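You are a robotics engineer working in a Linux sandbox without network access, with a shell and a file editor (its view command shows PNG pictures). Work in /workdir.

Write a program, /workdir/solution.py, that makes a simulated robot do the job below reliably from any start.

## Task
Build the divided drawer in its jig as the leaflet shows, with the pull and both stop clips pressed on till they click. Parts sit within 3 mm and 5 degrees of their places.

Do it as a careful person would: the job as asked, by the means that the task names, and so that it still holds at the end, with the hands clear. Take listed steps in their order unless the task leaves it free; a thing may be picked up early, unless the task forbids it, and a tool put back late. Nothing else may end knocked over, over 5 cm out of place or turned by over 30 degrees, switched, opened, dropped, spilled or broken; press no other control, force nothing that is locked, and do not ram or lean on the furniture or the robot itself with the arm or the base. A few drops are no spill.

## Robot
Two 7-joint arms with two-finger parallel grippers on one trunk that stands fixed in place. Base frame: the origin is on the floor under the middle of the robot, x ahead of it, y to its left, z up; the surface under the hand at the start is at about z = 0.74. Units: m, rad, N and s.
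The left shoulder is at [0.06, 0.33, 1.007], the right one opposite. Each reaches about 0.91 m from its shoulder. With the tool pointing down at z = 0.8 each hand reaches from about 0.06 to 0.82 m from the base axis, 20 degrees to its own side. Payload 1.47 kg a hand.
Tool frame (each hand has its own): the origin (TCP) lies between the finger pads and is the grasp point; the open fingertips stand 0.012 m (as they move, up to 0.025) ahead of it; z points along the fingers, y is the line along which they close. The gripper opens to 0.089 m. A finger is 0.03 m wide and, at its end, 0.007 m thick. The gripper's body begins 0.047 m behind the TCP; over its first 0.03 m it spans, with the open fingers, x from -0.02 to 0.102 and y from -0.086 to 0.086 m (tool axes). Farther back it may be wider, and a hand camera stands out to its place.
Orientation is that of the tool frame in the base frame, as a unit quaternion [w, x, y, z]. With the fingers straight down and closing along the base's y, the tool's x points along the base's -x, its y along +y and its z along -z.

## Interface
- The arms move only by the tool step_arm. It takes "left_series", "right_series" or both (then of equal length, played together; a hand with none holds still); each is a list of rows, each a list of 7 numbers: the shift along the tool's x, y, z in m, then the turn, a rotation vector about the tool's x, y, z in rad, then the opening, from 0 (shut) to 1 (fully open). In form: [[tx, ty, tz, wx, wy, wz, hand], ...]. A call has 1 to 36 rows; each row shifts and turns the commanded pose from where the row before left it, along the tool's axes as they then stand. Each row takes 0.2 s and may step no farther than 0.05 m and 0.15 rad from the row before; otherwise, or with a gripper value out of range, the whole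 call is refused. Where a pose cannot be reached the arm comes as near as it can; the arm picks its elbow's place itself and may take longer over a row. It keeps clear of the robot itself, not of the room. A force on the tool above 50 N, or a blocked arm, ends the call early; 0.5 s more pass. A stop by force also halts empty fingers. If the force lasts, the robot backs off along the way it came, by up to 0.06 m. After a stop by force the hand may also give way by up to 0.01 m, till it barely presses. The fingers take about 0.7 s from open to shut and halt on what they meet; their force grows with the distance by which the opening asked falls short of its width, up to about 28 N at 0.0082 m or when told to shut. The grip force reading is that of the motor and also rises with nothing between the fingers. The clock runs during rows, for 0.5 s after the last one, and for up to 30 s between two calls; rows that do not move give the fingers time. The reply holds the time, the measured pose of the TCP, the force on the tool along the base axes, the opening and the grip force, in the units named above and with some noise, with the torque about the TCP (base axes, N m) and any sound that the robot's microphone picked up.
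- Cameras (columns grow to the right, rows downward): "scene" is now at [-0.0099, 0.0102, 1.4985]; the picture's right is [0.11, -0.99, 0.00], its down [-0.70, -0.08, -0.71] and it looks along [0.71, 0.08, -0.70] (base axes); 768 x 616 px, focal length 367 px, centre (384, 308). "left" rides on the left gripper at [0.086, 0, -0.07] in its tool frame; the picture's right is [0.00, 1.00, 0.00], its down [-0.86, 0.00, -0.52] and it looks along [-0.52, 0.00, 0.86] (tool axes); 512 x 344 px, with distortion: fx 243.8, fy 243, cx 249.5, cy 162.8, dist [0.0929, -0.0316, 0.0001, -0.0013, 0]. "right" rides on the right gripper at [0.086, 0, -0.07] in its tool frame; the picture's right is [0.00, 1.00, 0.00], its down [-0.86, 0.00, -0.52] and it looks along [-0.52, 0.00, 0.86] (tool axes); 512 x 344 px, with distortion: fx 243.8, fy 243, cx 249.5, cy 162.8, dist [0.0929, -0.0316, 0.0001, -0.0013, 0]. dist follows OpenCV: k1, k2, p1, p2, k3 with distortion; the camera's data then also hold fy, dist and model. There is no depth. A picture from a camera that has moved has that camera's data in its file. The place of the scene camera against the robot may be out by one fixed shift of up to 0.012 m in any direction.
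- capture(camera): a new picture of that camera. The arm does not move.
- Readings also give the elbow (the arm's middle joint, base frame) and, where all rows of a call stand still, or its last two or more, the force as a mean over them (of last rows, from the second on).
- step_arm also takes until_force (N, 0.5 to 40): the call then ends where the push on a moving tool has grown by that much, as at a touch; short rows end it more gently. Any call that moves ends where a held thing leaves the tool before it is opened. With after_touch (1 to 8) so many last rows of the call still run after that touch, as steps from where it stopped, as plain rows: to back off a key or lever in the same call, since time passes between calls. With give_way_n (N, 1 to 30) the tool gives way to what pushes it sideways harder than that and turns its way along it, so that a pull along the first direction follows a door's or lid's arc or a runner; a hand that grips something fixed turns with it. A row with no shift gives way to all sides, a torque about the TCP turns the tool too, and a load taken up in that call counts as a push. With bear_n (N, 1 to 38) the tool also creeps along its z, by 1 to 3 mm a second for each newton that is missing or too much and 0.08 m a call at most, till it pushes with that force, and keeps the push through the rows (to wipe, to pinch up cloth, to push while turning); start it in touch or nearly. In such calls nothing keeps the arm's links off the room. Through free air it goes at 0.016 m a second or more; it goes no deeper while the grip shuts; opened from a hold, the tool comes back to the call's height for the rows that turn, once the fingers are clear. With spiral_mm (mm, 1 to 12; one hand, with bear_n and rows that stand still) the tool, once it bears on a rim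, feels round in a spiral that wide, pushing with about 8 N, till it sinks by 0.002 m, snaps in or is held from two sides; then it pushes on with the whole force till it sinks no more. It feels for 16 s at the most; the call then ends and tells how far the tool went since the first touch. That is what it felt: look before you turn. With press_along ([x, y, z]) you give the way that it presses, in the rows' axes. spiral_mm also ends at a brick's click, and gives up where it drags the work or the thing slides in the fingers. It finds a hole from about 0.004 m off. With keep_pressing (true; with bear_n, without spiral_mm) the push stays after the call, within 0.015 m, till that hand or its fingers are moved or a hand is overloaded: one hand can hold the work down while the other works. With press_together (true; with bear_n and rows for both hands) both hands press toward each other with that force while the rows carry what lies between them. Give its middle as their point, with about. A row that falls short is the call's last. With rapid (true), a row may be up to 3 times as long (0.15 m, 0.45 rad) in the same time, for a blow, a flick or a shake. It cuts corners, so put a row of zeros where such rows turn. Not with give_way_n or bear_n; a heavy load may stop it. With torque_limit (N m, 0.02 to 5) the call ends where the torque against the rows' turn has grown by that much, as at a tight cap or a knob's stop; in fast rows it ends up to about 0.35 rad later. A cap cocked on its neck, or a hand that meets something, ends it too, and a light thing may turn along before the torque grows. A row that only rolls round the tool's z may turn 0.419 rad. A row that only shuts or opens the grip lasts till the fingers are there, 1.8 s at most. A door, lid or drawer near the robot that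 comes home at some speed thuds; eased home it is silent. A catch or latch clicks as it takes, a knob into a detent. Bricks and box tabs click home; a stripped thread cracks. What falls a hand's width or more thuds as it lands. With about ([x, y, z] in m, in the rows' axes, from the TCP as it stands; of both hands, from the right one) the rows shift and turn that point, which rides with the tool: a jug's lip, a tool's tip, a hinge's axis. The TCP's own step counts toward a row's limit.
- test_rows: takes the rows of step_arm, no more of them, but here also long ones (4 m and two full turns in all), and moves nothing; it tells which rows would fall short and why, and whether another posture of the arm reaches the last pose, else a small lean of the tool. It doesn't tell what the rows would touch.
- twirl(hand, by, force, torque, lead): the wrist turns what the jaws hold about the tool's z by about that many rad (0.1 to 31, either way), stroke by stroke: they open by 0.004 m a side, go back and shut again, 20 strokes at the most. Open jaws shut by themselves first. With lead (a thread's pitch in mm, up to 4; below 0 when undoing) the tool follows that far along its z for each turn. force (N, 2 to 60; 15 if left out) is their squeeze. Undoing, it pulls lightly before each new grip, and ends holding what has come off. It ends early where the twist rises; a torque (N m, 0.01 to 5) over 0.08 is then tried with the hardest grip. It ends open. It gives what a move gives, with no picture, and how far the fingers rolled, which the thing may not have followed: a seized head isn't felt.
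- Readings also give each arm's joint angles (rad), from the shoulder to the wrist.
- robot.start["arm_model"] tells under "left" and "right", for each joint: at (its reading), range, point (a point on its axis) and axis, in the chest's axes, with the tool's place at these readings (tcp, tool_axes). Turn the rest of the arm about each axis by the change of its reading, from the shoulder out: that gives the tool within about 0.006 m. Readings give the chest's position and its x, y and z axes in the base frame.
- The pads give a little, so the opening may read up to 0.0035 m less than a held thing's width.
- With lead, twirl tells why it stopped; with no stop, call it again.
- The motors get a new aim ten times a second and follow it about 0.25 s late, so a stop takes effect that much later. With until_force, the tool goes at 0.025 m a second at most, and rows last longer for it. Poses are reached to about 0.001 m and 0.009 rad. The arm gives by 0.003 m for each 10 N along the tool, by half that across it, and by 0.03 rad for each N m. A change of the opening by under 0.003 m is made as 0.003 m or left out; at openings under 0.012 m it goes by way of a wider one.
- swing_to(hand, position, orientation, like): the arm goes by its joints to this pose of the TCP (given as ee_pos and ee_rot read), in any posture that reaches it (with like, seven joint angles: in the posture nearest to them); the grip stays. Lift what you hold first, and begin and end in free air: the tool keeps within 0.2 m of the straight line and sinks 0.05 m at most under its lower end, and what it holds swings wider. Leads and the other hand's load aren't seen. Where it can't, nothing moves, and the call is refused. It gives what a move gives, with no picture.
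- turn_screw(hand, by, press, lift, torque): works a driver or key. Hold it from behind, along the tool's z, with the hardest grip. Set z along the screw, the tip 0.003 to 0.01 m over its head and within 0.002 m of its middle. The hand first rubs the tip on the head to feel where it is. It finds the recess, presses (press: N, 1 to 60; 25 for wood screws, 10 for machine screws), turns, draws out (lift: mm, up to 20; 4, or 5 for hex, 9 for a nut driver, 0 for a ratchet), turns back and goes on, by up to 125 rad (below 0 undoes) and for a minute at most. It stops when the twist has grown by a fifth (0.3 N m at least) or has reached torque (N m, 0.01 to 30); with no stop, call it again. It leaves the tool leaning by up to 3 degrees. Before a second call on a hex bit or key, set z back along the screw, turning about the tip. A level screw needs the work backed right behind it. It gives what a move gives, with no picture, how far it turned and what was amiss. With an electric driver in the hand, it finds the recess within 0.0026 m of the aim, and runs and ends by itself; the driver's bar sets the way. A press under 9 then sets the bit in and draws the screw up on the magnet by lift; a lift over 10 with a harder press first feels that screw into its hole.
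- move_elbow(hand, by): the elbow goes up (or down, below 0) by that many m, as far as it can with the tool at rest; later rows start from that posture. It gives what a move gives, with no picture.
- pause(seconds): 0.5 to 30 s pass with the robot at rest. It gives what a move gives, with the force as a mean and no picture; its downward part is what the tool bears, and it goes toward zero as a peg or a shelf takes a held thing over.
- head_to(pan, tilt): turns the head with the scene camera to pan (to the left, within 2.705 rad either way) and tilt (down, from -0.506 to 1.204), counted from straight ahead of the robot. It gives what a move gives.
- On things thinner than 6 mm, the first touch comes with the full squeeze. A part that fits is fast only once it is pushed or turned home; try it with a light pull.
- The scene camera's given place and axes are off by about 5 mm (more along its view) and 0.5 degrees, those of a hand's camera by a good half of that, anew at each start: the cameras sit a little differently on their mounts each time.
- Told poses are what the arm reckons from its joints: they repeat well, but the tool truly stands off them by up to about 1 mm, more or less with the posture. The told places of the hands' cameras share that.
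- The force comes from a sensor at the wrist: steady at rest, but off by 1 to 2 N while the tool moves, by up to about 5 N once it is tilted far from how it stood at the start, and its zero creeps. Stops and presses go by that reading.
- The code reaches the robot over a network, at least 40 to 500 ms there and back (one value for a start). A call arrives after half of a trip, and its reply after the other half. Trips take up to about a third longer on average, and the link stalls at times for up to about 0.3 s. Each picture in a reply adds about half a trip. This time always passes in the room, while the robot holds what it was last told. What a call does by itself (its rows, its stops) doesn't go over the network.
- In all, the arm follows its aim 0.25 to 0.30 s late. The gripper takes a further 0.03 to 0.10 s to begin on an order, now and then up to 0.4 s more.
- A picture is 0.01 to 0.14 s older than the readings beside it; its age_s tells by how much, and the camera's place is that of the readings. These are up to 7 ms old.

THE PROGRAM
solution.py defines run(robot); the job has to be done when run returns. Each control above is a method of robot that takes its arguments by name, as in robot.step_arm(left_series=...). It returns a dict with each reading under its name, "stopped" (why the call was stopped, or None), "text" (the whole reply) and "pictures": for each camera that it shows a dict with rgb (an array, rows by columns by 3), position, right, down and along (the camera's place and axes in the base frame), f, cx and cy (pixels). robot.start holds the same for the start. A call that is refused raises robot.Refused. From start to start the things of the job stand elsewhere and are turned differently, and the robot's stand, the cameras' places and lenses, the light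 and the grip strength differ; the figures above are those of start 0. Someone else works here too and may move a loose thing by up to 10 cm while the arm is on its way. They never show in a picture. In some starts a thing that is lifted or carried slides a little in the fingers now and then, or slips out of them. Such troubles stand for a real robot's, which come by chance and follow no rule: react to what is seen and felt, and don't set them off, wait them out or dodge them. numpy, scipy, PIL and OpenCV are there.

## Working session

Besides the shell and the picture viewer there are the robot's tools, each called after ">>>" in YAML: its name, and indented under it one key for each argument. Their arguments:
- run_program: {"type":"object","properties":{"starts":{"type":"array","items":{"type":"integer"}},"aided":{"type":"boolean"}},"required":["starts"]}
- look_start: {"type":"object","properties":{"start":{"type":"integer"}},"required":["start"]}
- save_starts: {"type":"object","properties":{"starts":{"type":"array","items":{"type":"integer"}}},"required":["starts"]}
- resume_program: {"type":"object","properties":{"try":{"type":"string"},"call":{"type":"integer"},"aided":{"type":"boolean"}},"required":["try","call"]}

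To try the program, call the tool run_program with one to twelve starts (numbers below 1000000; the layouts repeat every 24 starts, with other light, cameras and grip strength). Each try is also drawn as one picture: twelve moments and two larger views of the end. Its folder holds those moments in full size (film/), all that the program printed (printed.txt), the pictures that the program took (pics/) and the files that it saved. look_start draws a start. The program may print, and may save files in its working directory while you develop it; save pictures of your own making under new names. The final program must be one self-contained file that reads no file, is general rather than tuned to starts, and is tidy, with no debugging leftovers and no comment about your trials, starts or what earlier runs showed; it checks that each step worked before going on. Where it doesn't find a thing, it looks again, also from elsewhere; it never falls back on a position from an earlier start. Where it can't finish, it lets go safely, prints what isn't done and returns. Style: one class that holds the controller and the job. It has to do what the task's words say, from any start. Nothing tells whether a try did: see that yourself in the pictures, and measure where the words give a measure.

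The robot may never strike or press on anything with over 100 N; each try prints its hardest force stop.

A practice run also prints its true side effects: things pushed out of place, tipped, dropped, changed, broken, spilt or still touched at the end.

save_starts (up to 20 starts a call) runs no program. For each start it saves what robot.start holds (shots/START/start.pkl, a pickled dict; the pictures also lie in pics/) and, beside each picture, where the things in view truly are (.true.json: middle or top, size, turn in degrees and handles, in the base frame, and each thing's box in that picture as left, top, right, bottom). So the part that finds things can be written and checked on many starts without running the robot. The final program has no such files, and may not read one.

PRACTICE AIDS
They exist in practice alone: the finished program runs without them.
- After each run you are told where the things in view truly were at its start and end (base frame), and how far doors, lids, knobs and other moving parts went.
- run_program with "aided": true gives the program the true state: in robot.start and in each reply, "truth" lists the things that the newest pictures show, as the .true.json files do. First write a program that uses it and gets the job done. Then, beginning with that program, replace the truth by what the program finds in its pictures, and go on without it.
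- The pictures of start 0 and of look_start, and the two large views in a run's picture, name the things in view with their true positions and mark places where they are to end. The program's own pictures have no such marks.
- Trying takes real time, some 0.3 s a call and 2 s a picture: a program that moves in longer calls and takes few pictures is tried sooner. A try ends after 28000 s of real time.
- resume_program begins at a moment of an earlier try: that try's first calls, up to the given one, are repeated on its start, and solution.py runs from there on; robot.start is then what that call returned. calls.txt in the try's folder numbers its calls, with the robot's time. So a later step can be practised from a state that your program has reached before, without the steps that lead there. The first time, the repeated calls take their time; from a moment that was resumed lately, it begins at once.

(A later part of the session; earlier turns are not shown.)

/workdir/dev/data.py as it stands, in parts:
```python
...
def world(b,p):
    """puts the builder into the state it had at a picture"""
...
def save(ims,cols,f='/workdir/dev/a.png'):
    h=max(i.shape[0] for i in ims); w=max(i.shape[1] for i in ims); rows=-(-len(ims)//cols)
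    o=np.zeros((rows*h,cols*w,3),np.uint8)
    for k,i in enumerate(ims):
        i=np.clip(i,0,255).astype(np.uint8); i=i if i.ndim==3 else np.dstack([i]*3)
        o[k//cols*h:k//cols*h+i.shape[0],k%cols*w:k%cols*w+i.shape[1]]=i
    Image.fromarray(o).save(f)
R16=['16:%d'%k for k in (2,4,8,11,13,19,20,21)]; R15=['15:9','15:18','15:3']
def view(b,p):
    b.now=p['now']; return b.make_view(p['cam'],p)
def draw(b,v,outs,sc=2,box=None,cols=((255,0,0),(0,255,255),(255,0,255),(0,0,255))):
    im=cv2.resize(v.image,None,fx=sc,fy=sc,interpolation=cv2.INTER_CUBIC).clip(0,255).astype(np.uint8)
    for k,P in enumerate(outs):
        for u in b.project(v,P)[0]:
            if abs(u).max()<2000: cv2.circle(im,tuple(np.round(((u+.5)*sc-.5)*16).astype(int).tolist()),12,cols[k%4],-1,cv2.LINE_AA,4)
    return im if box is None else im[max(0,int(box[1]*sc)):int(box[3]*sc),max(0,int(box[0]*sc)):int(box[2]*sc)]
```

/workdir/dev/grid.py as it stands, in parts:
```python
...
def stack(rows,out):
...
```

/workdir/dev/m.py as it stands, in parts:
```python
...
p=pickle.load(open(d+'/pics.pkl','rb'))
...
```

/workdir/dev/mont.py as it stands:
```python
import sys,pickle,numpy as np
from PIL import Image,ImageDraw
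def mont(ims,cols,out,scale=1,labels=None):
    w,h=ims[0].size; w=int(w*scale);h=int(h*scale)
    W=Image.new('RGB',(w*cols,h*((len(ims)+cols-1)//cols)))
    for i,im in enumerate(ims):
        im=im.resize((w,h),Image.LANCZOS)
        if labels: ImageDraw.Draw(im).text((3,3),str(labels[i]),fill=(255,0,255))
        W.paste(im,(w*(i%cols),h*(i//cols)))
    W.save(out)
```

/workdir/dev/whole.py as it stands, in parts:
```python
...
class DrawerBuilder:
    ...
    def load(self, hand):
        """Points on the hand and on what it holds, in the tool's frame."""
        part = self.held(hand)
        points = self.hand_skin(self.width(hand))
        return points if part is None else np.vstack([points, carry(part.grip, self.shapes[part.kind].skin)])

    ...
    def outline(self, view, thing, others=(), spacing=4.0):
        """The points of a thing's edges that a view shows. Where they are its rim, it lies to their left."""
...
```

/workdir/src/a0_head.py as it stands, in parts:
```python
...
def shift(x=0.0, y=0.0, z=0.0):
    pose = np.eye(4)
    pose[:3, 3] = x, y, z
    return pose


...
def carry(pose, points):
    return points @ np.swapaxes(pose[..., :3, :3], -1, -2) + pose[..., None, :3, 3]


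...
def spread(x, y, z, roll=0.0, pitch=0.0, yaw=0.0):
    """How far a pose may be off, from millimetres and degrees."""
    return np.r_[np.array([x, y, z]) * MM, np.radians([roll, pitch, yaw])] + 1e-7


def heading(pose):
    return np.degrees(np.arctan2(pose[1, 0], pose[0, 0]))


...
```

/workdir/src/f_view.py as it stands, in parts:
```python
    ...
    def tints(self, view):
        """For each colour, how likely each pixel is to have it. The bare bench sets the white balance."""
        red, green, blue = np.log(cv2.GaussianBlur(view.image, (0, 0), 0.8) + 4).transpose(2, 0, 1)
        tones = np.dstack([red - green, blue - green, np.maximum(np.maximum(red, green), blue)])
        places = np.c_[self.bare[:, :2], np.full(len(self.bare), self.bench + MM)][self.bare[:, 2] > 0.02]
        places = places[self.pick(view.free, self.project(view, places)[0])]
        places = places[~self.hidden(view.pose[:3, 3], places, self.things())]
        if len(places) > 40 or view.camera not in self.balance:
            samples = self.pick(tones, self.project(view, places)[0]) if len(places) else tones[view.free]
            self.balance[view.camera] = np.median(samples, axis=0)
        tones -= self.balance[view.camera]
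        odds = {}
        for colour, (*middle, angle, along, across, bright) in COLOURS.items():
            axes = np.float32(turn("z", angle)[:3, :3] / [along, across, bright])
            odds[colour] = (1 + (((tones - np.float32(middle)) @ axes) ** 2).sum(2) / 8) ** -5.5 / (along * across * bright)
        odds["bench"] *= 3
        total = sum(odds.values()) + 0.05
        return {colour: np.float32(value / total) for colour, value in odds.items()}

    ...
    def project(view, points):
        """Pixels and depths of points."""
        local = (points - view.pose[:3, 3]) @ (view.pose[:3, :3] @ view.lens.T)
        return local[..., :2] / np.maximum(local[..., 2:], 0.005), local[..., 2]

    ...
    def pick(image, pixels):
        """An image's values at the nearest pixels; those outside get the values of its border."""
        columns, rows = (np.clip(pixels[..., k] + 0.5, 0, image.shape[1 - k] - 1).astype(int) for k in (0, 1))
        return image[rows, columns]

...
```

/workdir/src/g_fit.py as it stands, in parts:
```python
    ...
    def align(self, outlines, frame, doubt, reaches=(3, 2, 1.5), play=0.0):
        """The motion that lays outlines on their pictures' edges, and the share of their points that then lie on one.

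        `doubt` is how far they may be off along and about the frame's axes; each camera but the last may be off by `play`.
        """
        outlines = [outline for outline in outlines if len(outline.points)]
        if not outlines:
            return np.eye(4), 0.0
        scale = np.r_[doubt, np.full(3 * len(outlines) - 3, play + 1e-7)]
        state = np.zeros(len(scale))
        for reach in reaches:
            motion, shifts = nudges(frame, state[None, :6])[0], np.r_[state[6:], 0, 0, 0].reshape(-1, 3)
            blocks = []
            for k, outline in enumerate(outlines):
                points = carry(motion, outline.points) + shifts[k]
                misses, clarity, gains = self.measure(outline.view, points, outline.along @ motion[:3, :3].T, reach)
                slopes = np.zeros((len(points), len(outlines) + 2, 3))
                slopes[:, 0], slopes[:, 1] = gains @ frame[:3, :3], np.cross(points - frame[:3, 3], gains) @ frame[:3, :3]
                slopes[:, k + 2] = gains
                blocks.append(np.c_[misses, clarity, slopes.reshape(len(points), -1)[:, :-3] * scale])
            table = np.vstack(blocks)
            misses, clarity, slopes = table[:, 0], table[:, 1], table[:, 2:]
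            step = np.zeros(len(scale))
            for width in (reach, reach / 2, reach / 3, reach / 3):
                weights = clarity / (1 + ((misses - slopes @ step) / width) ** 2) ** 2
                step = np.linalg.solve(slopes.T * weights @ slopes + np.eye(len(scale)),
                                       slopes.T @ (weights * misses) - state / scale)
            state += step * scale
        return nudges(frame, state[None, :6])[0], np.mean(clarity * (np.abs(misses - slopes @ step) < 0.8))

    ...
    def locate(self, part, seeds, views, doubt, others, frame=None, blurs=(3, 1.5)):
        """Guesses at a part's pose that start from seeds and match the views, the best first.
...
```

```bash
cd /workdir; cat dev/aided.py dev/harness.py dev/data.py dev/t.py dev/build.py dev/m.py; cat solution.py; cat dev/plan_test.py; ls runs; ls runs/016_start2 runs/016_start2/* | head -60
```

```text
import sys; sys.path.insert(0,'/workdir/dev')
from harness import *
import plan_test as PT
from survey_run import which
NAME={'front':'drawer front','back':'drawer back','side':'drawer side','short divider':'short divider','long divider':'long divider','bin':'drawer bin','pull':'edge pull','clip':'stop clip'}
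class Aided(DrawerBuilder):
    def cap(s,c,tag):
        s.robot.tag=tag; r=s.robot.capture(camera=c); p=s.robot.pics[-1]
        p['world']=[(t.name,t.kind,t.pose,t.hand,getattr(t,'grip',None)) for t in s.fixtures+s.parts]; p['tool']=None if c=='scene' else s.tool(c)
        return r['truth']
    def near(s,part,truth,c):
        L=[t for t in truth if t['name']==NAME[part.kind]]
        t=min(L,key=lambda t:norm(t['centre']-c)) if L else None
        return t
    def centre(s,part,pose): return carry(pose,s.shapes[part.kind].middle[None])[0]
    def from_truth(s,part,t,like):
        T=turn('z',t['yaw']+(180 if part.kind in('back','side') else 0))@turn('x',t['tilt'] if part.kind=='clip' else 0)@shift(*-s.shapes[part.kind].middle)
        T=shift(*t['centre'])@T
        if part.kind in SYMMETRIC and T[2,2]>.9 and like is not None and T[:3,0]@like[:3,0]<0: T=T@turn('z',180)
        if part.kind not in PANELS and t['centre'][2]<.77: T=shift(z=s.bench-carry(T,s.shapes[part.kind].skin)[:,2].min())@T
        return T
    def look_at(s,part,hand):
        c=s.centre(part,part.pose); t=s.near(part,s.cap(hand,'at '+part.name),c)
        if t is not None and norm(t['centre']-c)>.012: log('FAIL moved',part.name,(t['centre']-c)*1e3)
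        log('   truth',t and (t['centre'],t['yaw'],t['tilt']),'expected',c*1e3,round(heading(part.pose)))
        if t is None or norm(t['centre']-c)>.12 : part.pose=None; raise Setback('not seen')
        part.pose=s.from_truth(part,t,part.pose)
    def find(s,part):
        for h in HANDS: s.park(h)
        L=[t for t in s.cap('scene','find '+part.name) if t['name']==NAME[part.kind]]
        L=[t for t in L if not any(o is not part and o.kind==part.kind and o.pose is not None and norm(s.centre(o,o.pose)-t['centre'])<.015 for o in s.parts)]
        log('   find',L)
        if L: views(s,L[0]['centre'],.27 if part.kind in PANELS else .2,3,'lost '+part.name)
        if not L or (L[0]['tilt']>10 and part.kind!='clip') or (part.kind in PANELS and L[0]['tilt']>3): raise KeyError('lost')
        part.pose=s.from_truth(part,L[0],None)
    def look_at_held(s,part,tag='held '):
        T=s.tool(part.hand); c=s.centre(part,T@part.grip); t=s.near(part,s.cap(part.hand,tag+part.name),c)
        if t is None: log('   held not seen'); return
        d=(t['centre']-c)@T[:3,:3]; log('   held off',d*1e3,t['yaw'],t['tilt'],'exp',round(heading(T@part.grip),1))
        if norm(d)>.0018: part.grip=shift(d[0],0,d[2])@part.grip
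    def look_at_seat(s,part,seat):
        s.look_at_held(part,'seat '); return seat
    def is_seated(s,part,hand):
        c=s.centre(part,part.pose); t=s.near(part,s.cap(hand,'done '+part.name),c)
        log('DONE',part.name,t and (np.round((t['centre']-c)*1e3,1),t['yaw'],t['tilt']),'t%.0f'%s.now['time']); return True
    def recover(s,part,why):
        log('SETBACK',part.name,why); part.fails=getattr(part,'fails',0)+1
        if part.fails>3 or part.hand or 'no hand' in str(why): raise KeyError('give up')
    def make_move(s,part,move):
        log('MOVE',part.name,PT.describe(s,part,move)); DrawerBuilder.make_move(s,part,move)
LEAF={}
def begin(robot,st=None):
    R=Spy(robot)
    if st is None: st=which(robot)
    else: s0=pickle.load(open(f'/workdir/shots/{st}/start.pkl','rb')); R.start={**s0,**R.start}
    b=Aided(R); log('layout',st); PT.setup(b,PT.layout(st)); return R,b
def views(b,target,dist,n,tag,things=None,hands=None):
    things=things or b.things(); target=np.array(target)
    opts={h:b.viewpoints(h,target,dist,n,things) for h in hands or HANDS}
    h=max(opts,key=lambda h:len(opts[h])-norm(b.arms[h].shoulder-target))
    T=[]
    for v in opts[h]:
        try: b.travel(h,v.tool,v.joints,FULL_OPENING)
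        except Setback as e: log('FAIL',tag,e); continue
        T=b.cap(h,tag); leaf(b,T)
    if len(opts[h])<n: log('FAIL few views',tag,len(opts[h]))
    return h,T
def leaf(b,T):
    for t in T:
        if t['name']=='drawer leaflet':
            log('leaflet',t['centre'],t['yaw']); [f for f in b.fixtures if f.kind=='leaflet'][0].pose=shift(*t['centre'][:2],.74)@turn('z',t['yaw'])@shift(y=-.0965)@turn('x',-29)
def look_round(b):
    for h in HANDS: b.park(h)
    b.now=b.robot.head_to(pan=-0.1,tilt=0.85); leaf(b,b.cap('scene','parked')); J=b.jig.pose
    for h,sg in(('left',1),('right',-1)):
        c=J[:3,3]+[0,0,.0137]
        views(b,c,.25,2,'felt',hands=[h])
        for w in(.05,.02): b.glide(h,opening=w,rest=2); b.cap(h,'w%d'%(w*1e3))
        views(b,c+[0,sg*.30,.06],.24,2,'rack',hands=[h])
    for p in b.parts[8:]:
        h,T=views(b,b.centre(p,p.pose),.19,3,'loose '+p.name,[t for t in b.things() if t is not p] )
def run(robot,only=None):
    R,b=begin(robot)
    try:
        look_round(b)
        try: b.clear_the_way()
        except Setback as e: log('SETBACK early',e)
        for p in b.parts:
            try: b.fit(p)
            except (KeyError,Setback) as e:
                log('FAIL gave up',p.name,e)
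                if p.hand: raise
        for h in HANDS: b.park(h)
        b.cap('scene','end')
        for h in HANDS: views(b,b.jig.pose[:3,3]+[0,0,.06],.22,2,'final',hands=[h])
    except Exception: log(traceback.format_exc()); print('ERR')
    R.save()
"""dev only: logs every call, keeps pictures, subclasses the builder"""
import sys,pickle,time,traceback,glob,os; sys.path.insert(0,'/workdir/dev')
import numpy as np, build, cv2
G=build.load(); globals().update({k:v for k,v in G.items() if not k.startswith('__')})
np.set_printoptions(precision=1,suppress=True,linewidth=200)
LOG=open('log.txt','a') if not os.getcwd().startswith('/workdir') or 'runs' in os.getcwd() else sys.stdout
def log(*a): print(*a,file=LOG,flush=True)
class Spy:
    def __init__(s,robot):
        s.r=robot; s.Refused=robot.Refused; s.start=dict(robot.start); s.pics=[]; s.now=robot.start; s.truth=robot.start.get('truth'); s.n=0; s.tag=''
    def __getattr__(s,name):
        def call(**kw):
            s.n+=1
            try: r=getattr(s.r,name)(**kw)
            except s.Refused as e: log(s.n,name,'REFUSED',e); raise
            if r.get('pictures') and r.get('truth') is not None: s.truth=r['truth']
            if name=='capture':
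                c=kw['camera']; p=dict(r['pictures'][c]); p.update(cam=c,tag=s.tag,n=s.n,truth=r.get('truth'),now={k:v for k,v in r.items() if k not in('pictures','text','truth','arm_model')})
                s.pics.append(p); log(s.n,'pic',len(s.pics)-1,c,s.tag)
            else:
                s.now=r; h=kw.get('hand') or ('left' if 'left_series' in kw else 'right')
                extra=[('STOP:touch' if 'as much as was asked' in l else l) for l in r['text'].split('\n') if l and not l.startswith(('left_','right_','time','chest','head','left joints','right joints'))]
                o={k:v for k,v in kw.items() if k not in('hand','left_series','right_series','position','orientation','like')}
                log(s.n,name[:5],h[0],len(kw.get(h+'_series',())),'t%.0f'%r['time'],np.array(r[h+'_ee_pos'])*1e3,'F',np.array(r.get(h+'_mean force',r[h+'_ft_force'])),'w%.1f'%(r[h+'_grip_width']*1e3),o or '',*extra)
            return r
        return call
    def save(s): pickle.dump(dict(pics=s.pics,start={k:v for k,v in s.start.items() if k!='pictures'}),open('pics.pkl','wb'))
import sys; sys.path.insert(0,'/workdir/dev')
from harness import *
import plan_test as PT
from PIL import Image
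np.set_printoptions(precision=2,suppress=True,linewidth=200)
class FR: Refused=KeyError
S0=pickle.load(open('/workdir/shots/0/start.pkl','rb')); r0=FR(); r0.start=S0; N0=shift(.0862,0,-.0695); N0[:3,:3]=Rotation.from_matrix(np.transpose([[0,1,0],[-.8561,0,-.5168],[-.5168,0,.8561]])).as_matrix(); NOM=dict(left=N0,right=N0)
def load(run):
    """run: '16:2' -> builder, pictures"""
    a,st=run.split(':'); d=pickle.load(open(glob.glob(f'/workdir/runs/{int(a):03d}_start{st}/pics.pkl')[0],'rb'))
    r=FR(); r.start=dict(d['start']); P=d['pics']
    r.start['pictures']=S0['pictures']
    b=DrawerBuilder(r)
    b.cameras=NOM
    for p in P:
        if p['cam'] in HANDS:
            T=b.camera_pose(p)@inv(N0); x,y,z,w=Rotation.from_matrix(T[:3,:3]).as_quat(); p['now']={**p['now'],p['cam']+'_ee_pos':T[:3,3],p['cam']+'_ee_rot':[w,x,y,z]}
    if os.path.exists('/workdir/dev/mounts.pkl'):
        M=pickle.load(open('/workdir/dev/mounts.pkl','rb'))
        for h in HANDS+('scene',): b.mounts[h]=M.get((run,h),np.eye(4))
    return b,P
def world(b,p):
    """puts the builder into the state it had at a picture"""
    b.now=p['now']; b.fixtures=[]
    for n,k,T,h,g in p['world']:
        q=next((q for q in b.parts if q.name==n),None)
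        if q: q.pose,q.hand,q.grip=T,h,g
        else:
            f=b.add_fixture(k,T)
            if k=='jig': b.jig=f
    g=np.array([(x,y) for x in np.arange(-.22,.3,.01) for y in np.arange(-.6,.6,.01)]); b.bare=np.c_[g+b.jig.pose[:2,3],np.full(len(g),.1)]
def save(ims,cols,f='/workdir/dev/a.png'):
    h=max(i.shape[0] for i in ims); w=max(i.shape[1] for i in ims); rows=-(-len(ims)//cols)
    o=np.zeros((rows*h,cols*w,3),np.uint8)
    for k,i in enumerate(ims):
        i=np.clip(i,0,255).astype(np.uint8); i=i if i.ndim==3 else np.dstack([i]*3)
        o[k//cols*h:k//cols*h+i.shape[0],k%cols*w:k%cols*w+i.shape[1]]=i
    Image.fromarray(o).save(f)
R16=['16:%d'%k for k in (2,4,8,11,13,19,20,21)]; R15=['15:9','15:18','15:3']
def view(b,p):
    b.now=p['now']; return b.make_view(p['cam'],p)
def draw(b,v,outs,sc=2,box=None,cols=((255,0,0),(0,255,255),(255,0,255),(0,0,255))):
    im=cv2.resize(v.image,None,fx=sc,fy=sc,interpolation=cv2.INTER_CUBIC).clip(0,255).astype(np.uint8)
    for k,P in enumerate(outs):
        for u in b.project(v,P)[0]:
            if abs(u).max()<2000: cv2.circle(im,tuple(np.round(((u+.5)*sc-.5)*16).astype(int).tolist()),12,cols[k%4],-1,cv2.LINE_AA,4)
    return im if box is None else im[max(0,int(box[1]*sc)):int(box[3]*sc),max(0,int(box[0]*sc)):int(box[2]*sc)]
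from data import *
ims=[]; M=pickle.load(open('mounts.pkl','rb'))
def err(T,U): return np.r_[(T-U)[:3,3]*1e3,(heading(T)-heading(U)+180)%360-180]
for r in R16+R15:
    b,P=load(r); b.mounts['scene']=np.eye(4); bare=b.bare; world(b,P[-1]); lf=[t for t in b.fixtures if t.kind=='leaflet'][0].pose
    world(b,P[0]); W=(b.fixtures,[p.pose for p in b.parts],b.jig); b.fixtures=b.fixtures[:2]; b.bare=bare
    for p in b.parts: p.pose=None
    t0=time.time(); v=view(b,P[0]); J=b.spot_felt(v); b.jig=b.add_fixture('jig',J); t1=time.time()
    L=b.spot_leaflet([v]); t2=time.time()
    V=[view(b,p) for p in P if p['tag'].startswith('felt')][:4]
    g=b.locate(Record(kind='felt',colour='felt'),[J],V,spread(15,15,3,0,0,1),(),blurs=(10,5,2))[0]
    b.fixtures,_,b.jig=W
    for p,T in zip(b.parts,W[1]): p.pose=T
    [t for t in b.fixtures if t.kind=='leaflet'][0].pose=lf
    b.correct_head(v); M[r,'scene']=b.mounts['scene']; L2=b.spot_leaflet([v],L)
    print(r,err(J,b.jig.pose),err(g.pose,b.jig.pose),round(g.score,2),'leaf',L is not None and err(L,lf),L2 is not None and err(L2,lf),'head',b.mounts['scene'][:3,3]*1e3,np.degrees(rotation_vector(b.mounts['scene'])),'%.1f %.1f'%(t1-t0,t2-t1))
    b.map_bench(v); m=b.bare[b.bare[:,2]<.0101]; m=np.c_[m[:,:2],np.full(len(m),.74)]
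    print('     front edge',np.round(b.bare[abs(b.bare[:,1]-b.jig.pose[1,3])<.3,0].min()-b.jig.pose[0,3],3),[ (c,[round(p.area*1e6) for p in b.patches(v,c,.01,b.fixtures+b.parts[:8]) if b.gaps(p.place[None],[])[0]>0 and norm(b.bare[:,:2]-p.place[:2],axis=1).min()<.008]) for c in(['white','finger','felt'],['orange'],['yellow'],['green'],['blue'])])
    ims.append(draw(b,v,[m],1,(100,130,740,430)))
pickle.dump(M,open('mounts.pkl','wb')); save(ims[:8],2)
import glob,sys
def source(): return ''.join(open(f).read() for f in sorted(glob.glob('/workdir/src/*.py')))
def load():
    g={'__name__':'drawer'}; src=source(); open('/workdir/dev/whole.py','w').write(src); exec(compile(src,'/workdir/dev/whole.py','exec'),g); return g
import sys,glob; sys.path.insert(0,'/workdir/dev')
from mont import *
r=sys.argv[1].split(':')
d=sorted(glob.glob('/workdir/runs/%03d_%s'%(int(r[0]),'start'+r[1] if len(r)>1 else '*')))[0]
p=pickle.load(open(d+'/pics.pkl','rb'))
if isinstance(p,dict): p=p['pics']
def parse(s):
    o=[]
    for a in s.split(','):
        if '-' in a[1:]: x,y=a.split('-'); o+=range(int(x),min(int(y)+1,len(p)))
        else: o.append(int(a))
    return o
idx=parse(sys.argv[2]) if len(sys.argv)>2 and sys.argv[2]!='all' else range(len(p))
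cols=int(sys.argv[3]) if len(sys.argv)>3 else 3
sc=float(sys.argv[4]) if len(sys.argv)>4 else 1
mont([Image.fromarray(p[i]['rgb']).resize((512,344)) if p[i]['cam']=='scene' else Image.fromarray(p[i]['rgb']) for i in idx],cols,'/workdir/dev/a.png',sc,[f'{i} '+p[i]['tag'] for i in idx])
print(len(p))
import sys; sys.path.insert(0,'/workdir/dev')
from aided import run
import sys,time; sys.path.insert(0,'/workdir/dev')
from truth import *; import build
globals().update(build.load())
def from_truth(b,t):
    kind=t['name'].replace('drawer ','').replace('stop ','').replace('edge ','')
    c=np.array(t['centre']); yaw=t['yaw']
    if kind=='clip': return kind,shift(*c)@turn('z',yaw)@turn('x',t['tilt'])@shift(z=-0.014)
    if kind in('back','side'): yaw+=180
    return kind,shift(c[0],c[1],t['foot_top_z'][0])@turn('z',yaw)
def setup(b,L):
    J=np.array([t for t in L if t['name']=='drawer front'][0]['centre'])+[.01,-.415,0]; J[2]=.74
    b.jig=b.add_fixture('jig',shift(*J)); b.add_fixture('bottom',shift(*J)); b.add_fixture('felt',shift(*J))
    lf=[t for t in L if t['name']=='drawer leaflet']
    known=json.load(open('/workdir/dev/leaf.json')).get('%.2f %.2f %.3f'%(J[0],J[1],[t for t in L if t['name']=='edge pull'][0]['centre'][0]))
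    c,yaw=known or ((lf[0]['centre'],lf[0]['yaw']) if lf else (J+[.28,0.05,0],-90))
    b.add_fixture('leaflet',shift(c[0],c[1],.74)@turn('z',yaw)@shift(y=-.0965)@turn('x',-29))
    pool=[from_truth(b,t) for t in L if t['name'] not in('drawer leaflet','drawer bottom')]
    for p in b.parts:
        c=[i for i,(k,T) in enumerate(pool) if k==p.kind]
        key={'left side':lambda T:-T[1,3],'right short divider':lambda T:T[1,3],'far long divider':lambda T:T[1,3],'left clip':lambda T:-T[1,3]}.get(p.name,lambda T:0)
        i=min(c,key=lambda i:key(pool[i][1])); p.pose=pool.pop(i)[1]
        if p.kind in PANELS: b.add_fixture('rack',shift(x=J[0]-p.pose[0,3]-(.01 if p.pose[1,3]>J[1] else 0))@p.pose)
    g=np.array([(x,y) for x in np.arange(-.24,.38,.01) for y in np.arange(-.68,.7,.01)])
    b.bare=np.c_[g+J[:2],np.minimum(np.minimum(g[:,0]+.24,.38-g[:,0]),np.minimum(g[:,1]+.68,.7-g[:,1]))]
def describe(b,p,m):
    T=p.pose@m.grasp.approach; G=m.goal.pose@m.grasp.pose
    ln=lambda T:int(round(np.degrees(np.arccos(min(1,-T[2,2])))*np.sign(T[2,0]+1e-9)))
    s=f"{m.hand[0].upper()}{ln(T)}"
    if p.kind in PANELS:
        o=(m.grasp.pose[:3,3]+0.015*m.grasp.pose[:3,2])[0]
        if abs(o)>.012:s+=f"o{o*1e3:.0f}"
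    if not np.allclose(m.grasp.approach,m.grasp.pose): s+='skew'
    if m.goal.slant: s+=f"s{m.goal.slant}"
    if not m.final: s+=f">{ln(G)}w{m.grasp.width*1e3:.0f}@{(G-b.jig.pose)[0,3]*1e3:.0f},{(G-b.jig.pose)[1,3]*1e3:.0f}"
    return s
if __name__=='drawer' or True:
  if len(sys.argv)>1 and sys.argv[0].endswith('plan_test.py'):
    for st in map(int,sys.argv[1:]):
        b=DrawerBuilder(Record(start=pickle.load(open(f'/workdir/shots/{st}/start.pkl','rb')))); setup(b,layout(st)); out=[];t0=time.time()
        for p in b.parts[8:]:
            later=b.things_before(p)
            if not b.next_move(p,later):
                m=b.next_move(p,b.things(),later)
                out.append('EARLY(%s %s)'%(p.name,describe(b,p,m) if m else 'NONE'))
                if m: p.pose=m.goal.rest
        for p in b.parts:
            o=[]
            for k in range(4):
                m=b.next_move(p,b.things())
                if not m: o.append('NONE'); break
                o.append(describe(b,p,m))
                if m.final: break
                p.pose=m.goal.rest
            p.pose=b.jig.pose@p.place; out.append('+'.join(o))
        print(st,b.jig.pose[:2,3].round(2),'%.0fs'%(time.time()-t0),' '.join(out),flush=True)
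002_start1
004_start1
005_start1
006_start1
007_start13
008_start13
009_start1
010_start1
011_start10
011_start20
011_start3
011_start6
012_start1
012_start9
013_start10
014_start10
015_start13
015_start18
015_start3
015_start9
016_start11
016_start13
016_start19
016_start2
016_start20
016_start21
016_start4
016_start8
runs/016_start2/calls.txt
runs/016_start2/film.png
runs/016_start2/log.txt
runs/016_start2/pics.pkl
runs/016_start2/printed.txt
runs/016_start2/solution.py

runs/016_start2:
calls.txt
film
film.png
log.txt
pics
pics.pkl
printed.txt
solution.py

runs/016_start2/film:
00_0s.png
01_30s.png
02_79s.png
03_114s.png
04_184s.png
05_260s.png
06_407s.png
07_562s.png
08_649s.png
09_760s.png
10_937s.png
11_1043s.png

runs/016_start2/pics:
000_left.json
000_left.png
000_right.json
000_right.png
000_scene.json
000_scene.png
008_scene.json
008_scene.png
014_left.json
014_left.png
018_left.json
018_left.png
020_left.json
020_left.png
023_left.json
023_left.png
028_left.json
028_left.png
032_left.json
032_left.png
040_right.json
040_right.png
044_right.json
044_right.png
046_right.json
046_right.png
048_right.json
048_right.png
```

```bash
cd /workdir; python3 - <<'E'
import pickle
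d=pickle.load(open('runs/016_start2/pics.pkl','rb'))
print([(i,p['cam'][0],p['tag']) for i,p in enumerate(d['pics'])])
from PIL import Image
Image.fromarray(d['pics'][0]['rgb']).resize((1536,1232),Image.BICUBIC).crop((100,150,1536,950)).save('dev/b.png')
E
python3 dev/m.py 16:2 1-12 3 1
```

```text
[(0, 's', 'parked'), (1, 'l', 'felt'), (2, 'l', 'felt'), (3, 'l', 'w50'), (4, 'l', 'w20'), (5, 'l', 'rack'), (6, 'l', 'rack'), (7, 'r', 'felt'), (8, 'r', 'felt'), (9, 'r', 'w50'), (10, 'r', 'w20'), (11, 'r', 'rack'), (12, 'r', 'rack'), (13, 'r', 'loose green bin'), (14, 'r', 'loose green bin'), (15, 'r', 'loose yellow bin'), (16, 'r', 'loose yellow bin'), (17, 'r', 'loose yellow bin'), (18, 'r', 'loose blue bin'), (19, 'r', 'loose blue bin'), (20, 'r', 'loose blue bin'), (21, 'r', 'loose pull'), (22, 'r', 'loose pull'), (23, 'r', 'loose pull'), (24, 'r', 'loose left clip'), (25, 'r', 'loose left clip'), (26, 'r', 'loose left clip'), (27, 'r', 'loose right clip'), (28, 'r', 'loose right clip'), (29, 'r', 'loose right clip'), (30, 'l', 'at back'), (31, 'l', 'held back'), (32, 'l', 'seat back'), (33, 'l', 'done back'), (34, 'l', 'at front'), (35, 'l', 'held front'), (36, 'l', 'seat front'), (37, 'l', 'done front'), (38, 'r', 'at left side'), (39, 'r', 'held left side'), (40, 'r', 'seat left side'), (41, 'r', 'done left side'), (42, 'r', 'at right side'), (43, 'r', 'held right side'), (44, 'r', 'seat right side'), (45, 'r', 'done right side'), (46, 'r', 'at right short divider'), (47, 'r', 'held right short divider'), (48, 'r', 'seat right short divider'), (49, 'r', 'done right short divider'), (50, 'l', 'at left short divider'), (51, 'l', 'held left short divider'), (52, 'l', 'seat left short divider'), (53, 'l', 'done left short divider'), (54, 'l', 'at far long divider'), (55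, 'l', 'held far long divider'), (56, 'l', 'seat far long divider'), (57, 'l', 'done far long divider'), (58, 'l', 'at near long divider'), (59, 'l', 'held near long divider'), (60, 'l', 'seat near long divider'), (61, 'l', 'done near long divider'), (62, 'r', 'at green bin'), (63, 'r', 'held green bin'), (64, 'r', 'seat green bin'), (65, 'r', 'done green bin'), (66, 'r', 'at yellow bin'), (67, 's', 'find yellow bin'), (68, 'r', 'lost yellow bin'), (69, 'r', 'lost yellow bin'), (70, 'r', 'lost yellow bin'), (71, 'r', 'at blue bin'), (72, 's', 'find blue bin'), (73, 'r', 'lost blue bin'), (74, 'r', 'lost blue bin'), (75, 'r', 'lost blue bin'), (76, 'l', 'at pull'), (77, 'l', 'held pull'), (78, 'l', 'seat pull'), (79, 'l', 'done pull'), (80, 'l', 'at left clip'), (81, 'l', 'held left clip'), (82, 'l', 'at left clip'), (83, 'l', 'held left clip'), (84, 'l', 'at left clip'), (85, 'l', 'held left clip'), (86, 'l', 'seat left clip'), (87, 'l', 'done left clip'), (88, 'r', 'at right clip'), (89, 'r', 'held right clip'), (90, 'r', 'at right clip'), (91, 'r', 'held right clip'), (92, 'r', 'seat right clip'), (93, 'r', 'done right clip'), (94, 's', 'end'), (95, 'l', 'final'), (96, 'l', 'final'), (97, 'r', 'final'), (98, 'r', 'final')]
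99
```

View /workdir/dev/b.png

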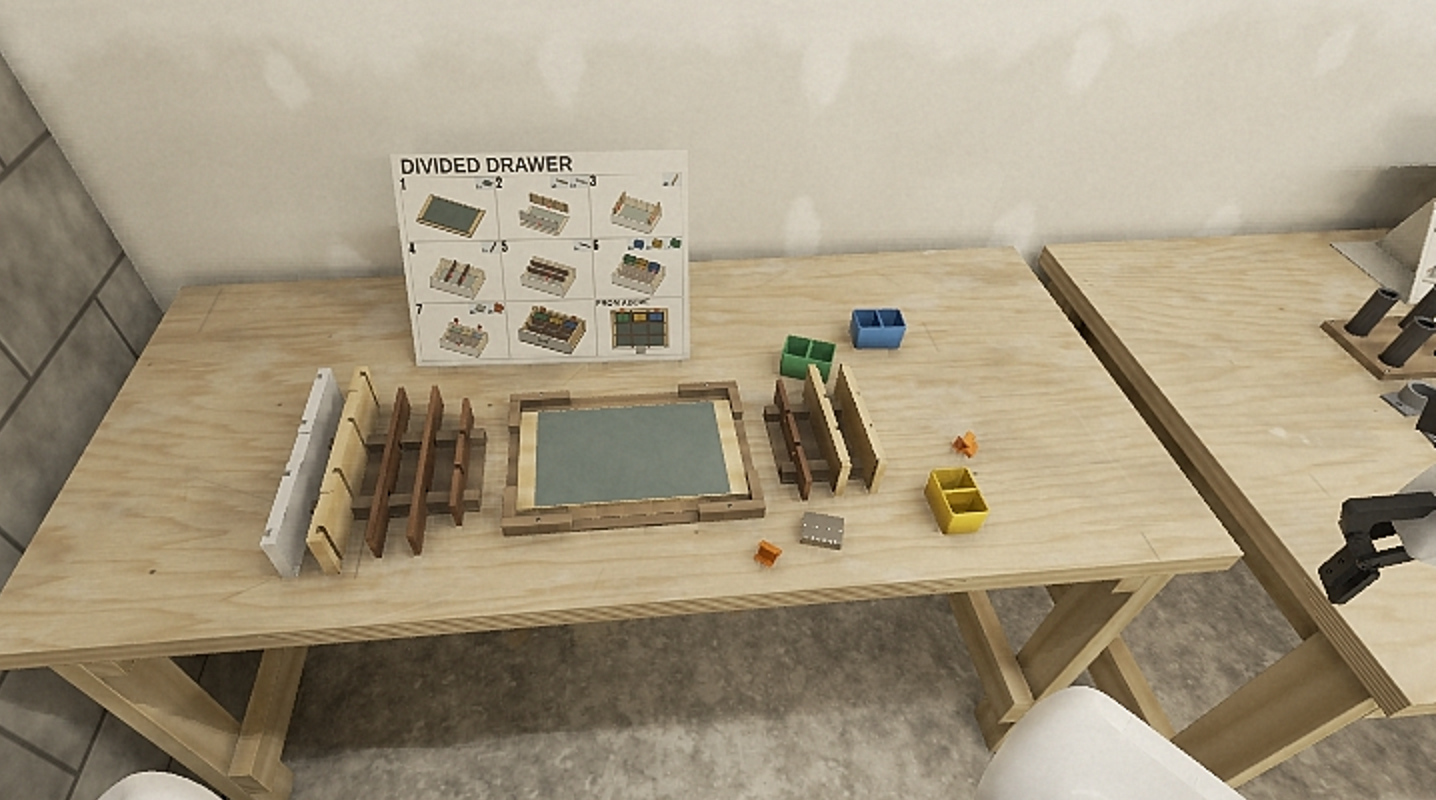

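View /workdir/dev/a.png

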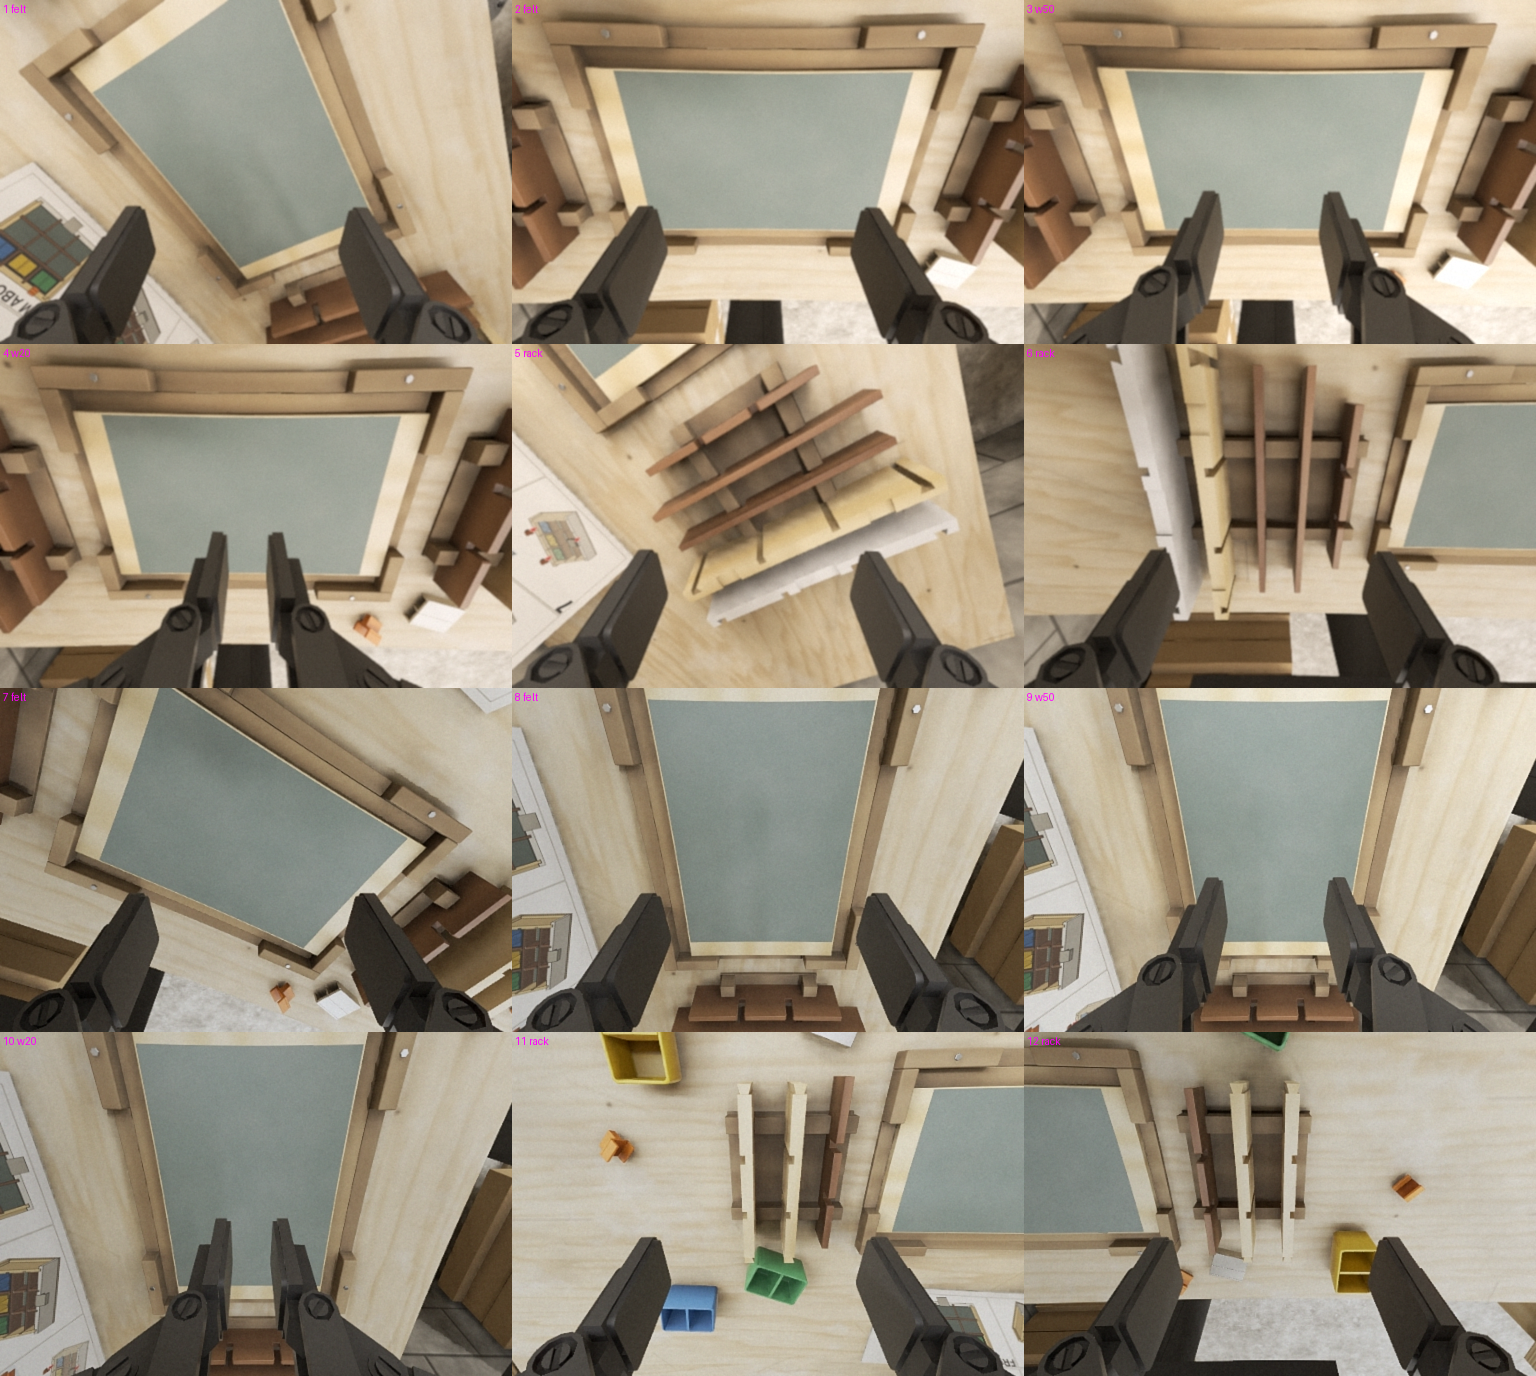

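```bash
cd /workdir/dev; python3 - <<'E'
import re
p='/workdir/src/g_fit.py'; s=open(p).read()
s=s.replace('''`doubt` is how far they may be off along and about the frame's axes; each camera but the last may be off by `play`.''','''`doubt` is how far they may be off along and about the frame's axes; each camera may be off by `play`.''')
s=s.replace("np.full(3 * len(outlines) - 3, play + 1e-7)","np.full(3 * len(outlines), play + 1e-7)")
s=s.replace("np.r_[state[6:], 0, 0, 0].reshape(-1, 3)","state[6:].reshape(-1, 3)")
s=s.replace("slopes.reshape(len(points), -1)[:, :-3] * scale","slopes.reshape(len(points), -1) * scale")
open(p,'w').write(s)
p='/workdir/src/f_view.py'; s=open(p).read()
s=s.replace("        tones -= self.balance[view.camera]\n","        view.tones = tones = tones - self.balance[view.camera]\n")
open(p,'w').write(s)
E
cat > t.py <<'E'
from data import *
def err(T,U): return np.r_[(T-U)[:3,3]*1e3,(heading(T)-heading(U)+180)%360-180]
for r in R16+R15:
    b,P=load(r); world(b,P[0]); J=b.jig.pose
    V=[view(b,p) for p in P if p['tag'].startswith('felt')][:4]
    o=[]
    for VV in (V,V[:1],V[1:2],V[2:3],V[3:]):
        g=b.locate(Record(kind='felt',colour='felt'),[J@shift(.005,.005)],VV,spread(15,15,3,0,0,1),(),blurs=(10,5,2))[0]; o.append(str(np.round(err(g.pose,J)[:4 if VV is V else 3],1)))
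    print(r,*o)
    v=view(b,P[0])
    xs=np.arange(-.20,-.32,-.005); ys=np.arange(-.4,.4,.005)
    g=np.stack(np.meshgrid(xs,ys,0,indexing='ij'),-1)[:,:,0]
    t=np.median(b.pick(v.tones,b.project(v,carry(J,g))[0]),axis=1)
    print('    ',np.round(t[:,2]*100).astype(int))
E
python3 t.py
```

```text
16:2 [-0.8 -0.  -1.9  0. ] [ 0.7 -1.  -5.7] [-1.5 -0.3 -1.2] [-1.8 -0.2 -0.9] [ 0.1  0.1 -3.7]
     [  2   3   4   5   4   6  -4 -20 -20 -18 -43 -66 -68 -68 -68 -68 -68 -68 -69 -69 -69 -68 -68 -69]
16:4 [-2.  -0.1 -3.6  0. ] [-2.5 -0.1 -1.1] [-1.1 -0.4 -5.4] [ 0.8  0.1 -1.5] [-1.9  0.1 -0.9]
     [  2   2   4   4   4   5  -5 -25 -22 -28 -72 -79 -81 -81 -79 -78 -78 -80 -83 -79 -79 -77 -76 -75]
16:8 [ 0.5  0.7 -3.6 -0. ] [ 0.3  0.9 -5.4] [-0.8  0.9 -5.2] [ 1.2 -0.5 -1.7] [-1.1  0.8 -1.9]
     [  1   1   3   3   2   4  -8 -31 -34 -32 -38 -76 -86 -87 -88 -86 -87 -88 -88 -89 -89 -89 -90 -94]
16:11 [ 0.6  0.8 -1.5 -0. ] [ 1.6 -0.4 -2. ] [-0.7  0.1 -1.8] [ 1.7  0.6 -0.3] [ 0.2  1.3 -1.5]
     [  4   4   5   5   5   6  -6 -25 -29 -27 -32 -71 -80 -82 -80 -81 -81 -83 -83 -84 -83 -81 -83 -85]
16:13 [-0.4  0.9 -1.9 -0. ] [-1.3  0.2 -1.5] [ 0.7 -0.5 -1.1] [-1.9  1.1 -1.7] [ 0.8  0.4 -1.1]
     [  3   2   5   5   4   6  -5 -28 -30 -30 -34 -71 -85 -83 -83 -83 -84 -87 -85 -85 -85 -85 -87 -90]
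16:19 [ 0.8  0.6 -3.  -0. ] [-0.1 -1.8 -5.3] [ 2.1  0.  -1.5] [-1.2  0.5 -2.1] [ 1.3  0.5 -1.4]
     [  2   2   3   4   3   4  -7 -27 -30 -29 -35 -67 -80 -82 -81 -80 -80 -82 -83 -83 -83 -83 -83 -86]
16:20 [ 2.   0.  -0.8  0. ] [ 2.3 -0.3 -1.1] [-1.  -0.6 -1.7] [ 1.9 -0.1 -0.8] [-0.8  0.6 -1.4]
     [  1   2   2   3   2   2 -10 -31 -30 -49 -81 -80 -80 -83 -82 -78 -77 -76 -74 -74 -75 -71 -64 -62]
16:21 [-1.8  0.8 -4.2 -0. ] [-1.8  0.2 -4.9] [-1.5  1.5 -5.1] [-2.2 -0.1 -1.3] [-0.8  0.2 -4.2]
     [  1   1   2   3   3   4  -7 -26 -26 -24 -48 -76 -78 -77 -79 -77 -78 -78 -79 -79 -79 -77 -77 -79]
15:9 [ 0.   0.1 -2.6  0. ] [ 1.3  0.1 -1. ] [ 0.1  0.6 -4.3] [ 0.6  0.  -1.8] [-0.8 -0.3 -1. ]
     [  3   3   5   5   5   6 -10 -35 -37 -33 -41 -81 -86 -85 -85 -85 -85 -87 -88 -88 -87 -87 -89 -89]
15:18 [-0.2 -0.6 -1.2 -0. ] [ 0.9  0.3 -1.9] [ 1.  -0.4 -1.7] [ 0.5 -2.9 -4. ] [-1.1 -0.7 -0.2]
     [  1   2   3   3   2   4  -5 -22 -22 -20 -42 -69 -70 -69 -70 -70 -69 -71 -71 -72 -70 -70 -70 -72]
15:3 [-0.1  0.5 -1.4  0.1] [-0.5  2.5 -0. ] [ 0.9 -0.7  0.1] [ 0.4  0.1 -2.3] [-0.5  1.1 -1.6]
     [  3   4   5   6   6   6  -4 -33 -38 -68 -68 -66 -65 -63 -61 -52 -36 -26 -22 -22 -90 -86 -85 -86]
```

```bash
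cd /workdir/dev; cat > t.py <<'E'
from data import *
ims=[]
for r,k in (('16:2',0),('16:8',1),('16:21',1),('16:13',1)):
    b,P=load(r); world(b,P[0]); J=b.jig.pose
    v=view(b,[p for p in P if p['tag'].startswith('felt')][k])
    g=b.locate(Record(kind='felt',colour='felt'),[J@shift(.005,.005)],[v],spread(15,15,3,0,0,1),(),blurs=(10,5,2))[0]
    o=b.outline(v,Record(kind='felt',pose=J),(),8)
    ims.append(draw(b,v,[o.points[::2],b.outline(v,g,(),8).points[::2]],1.5))
save(ims,2)
E
python3 t.py
```

```text
(no output)
```

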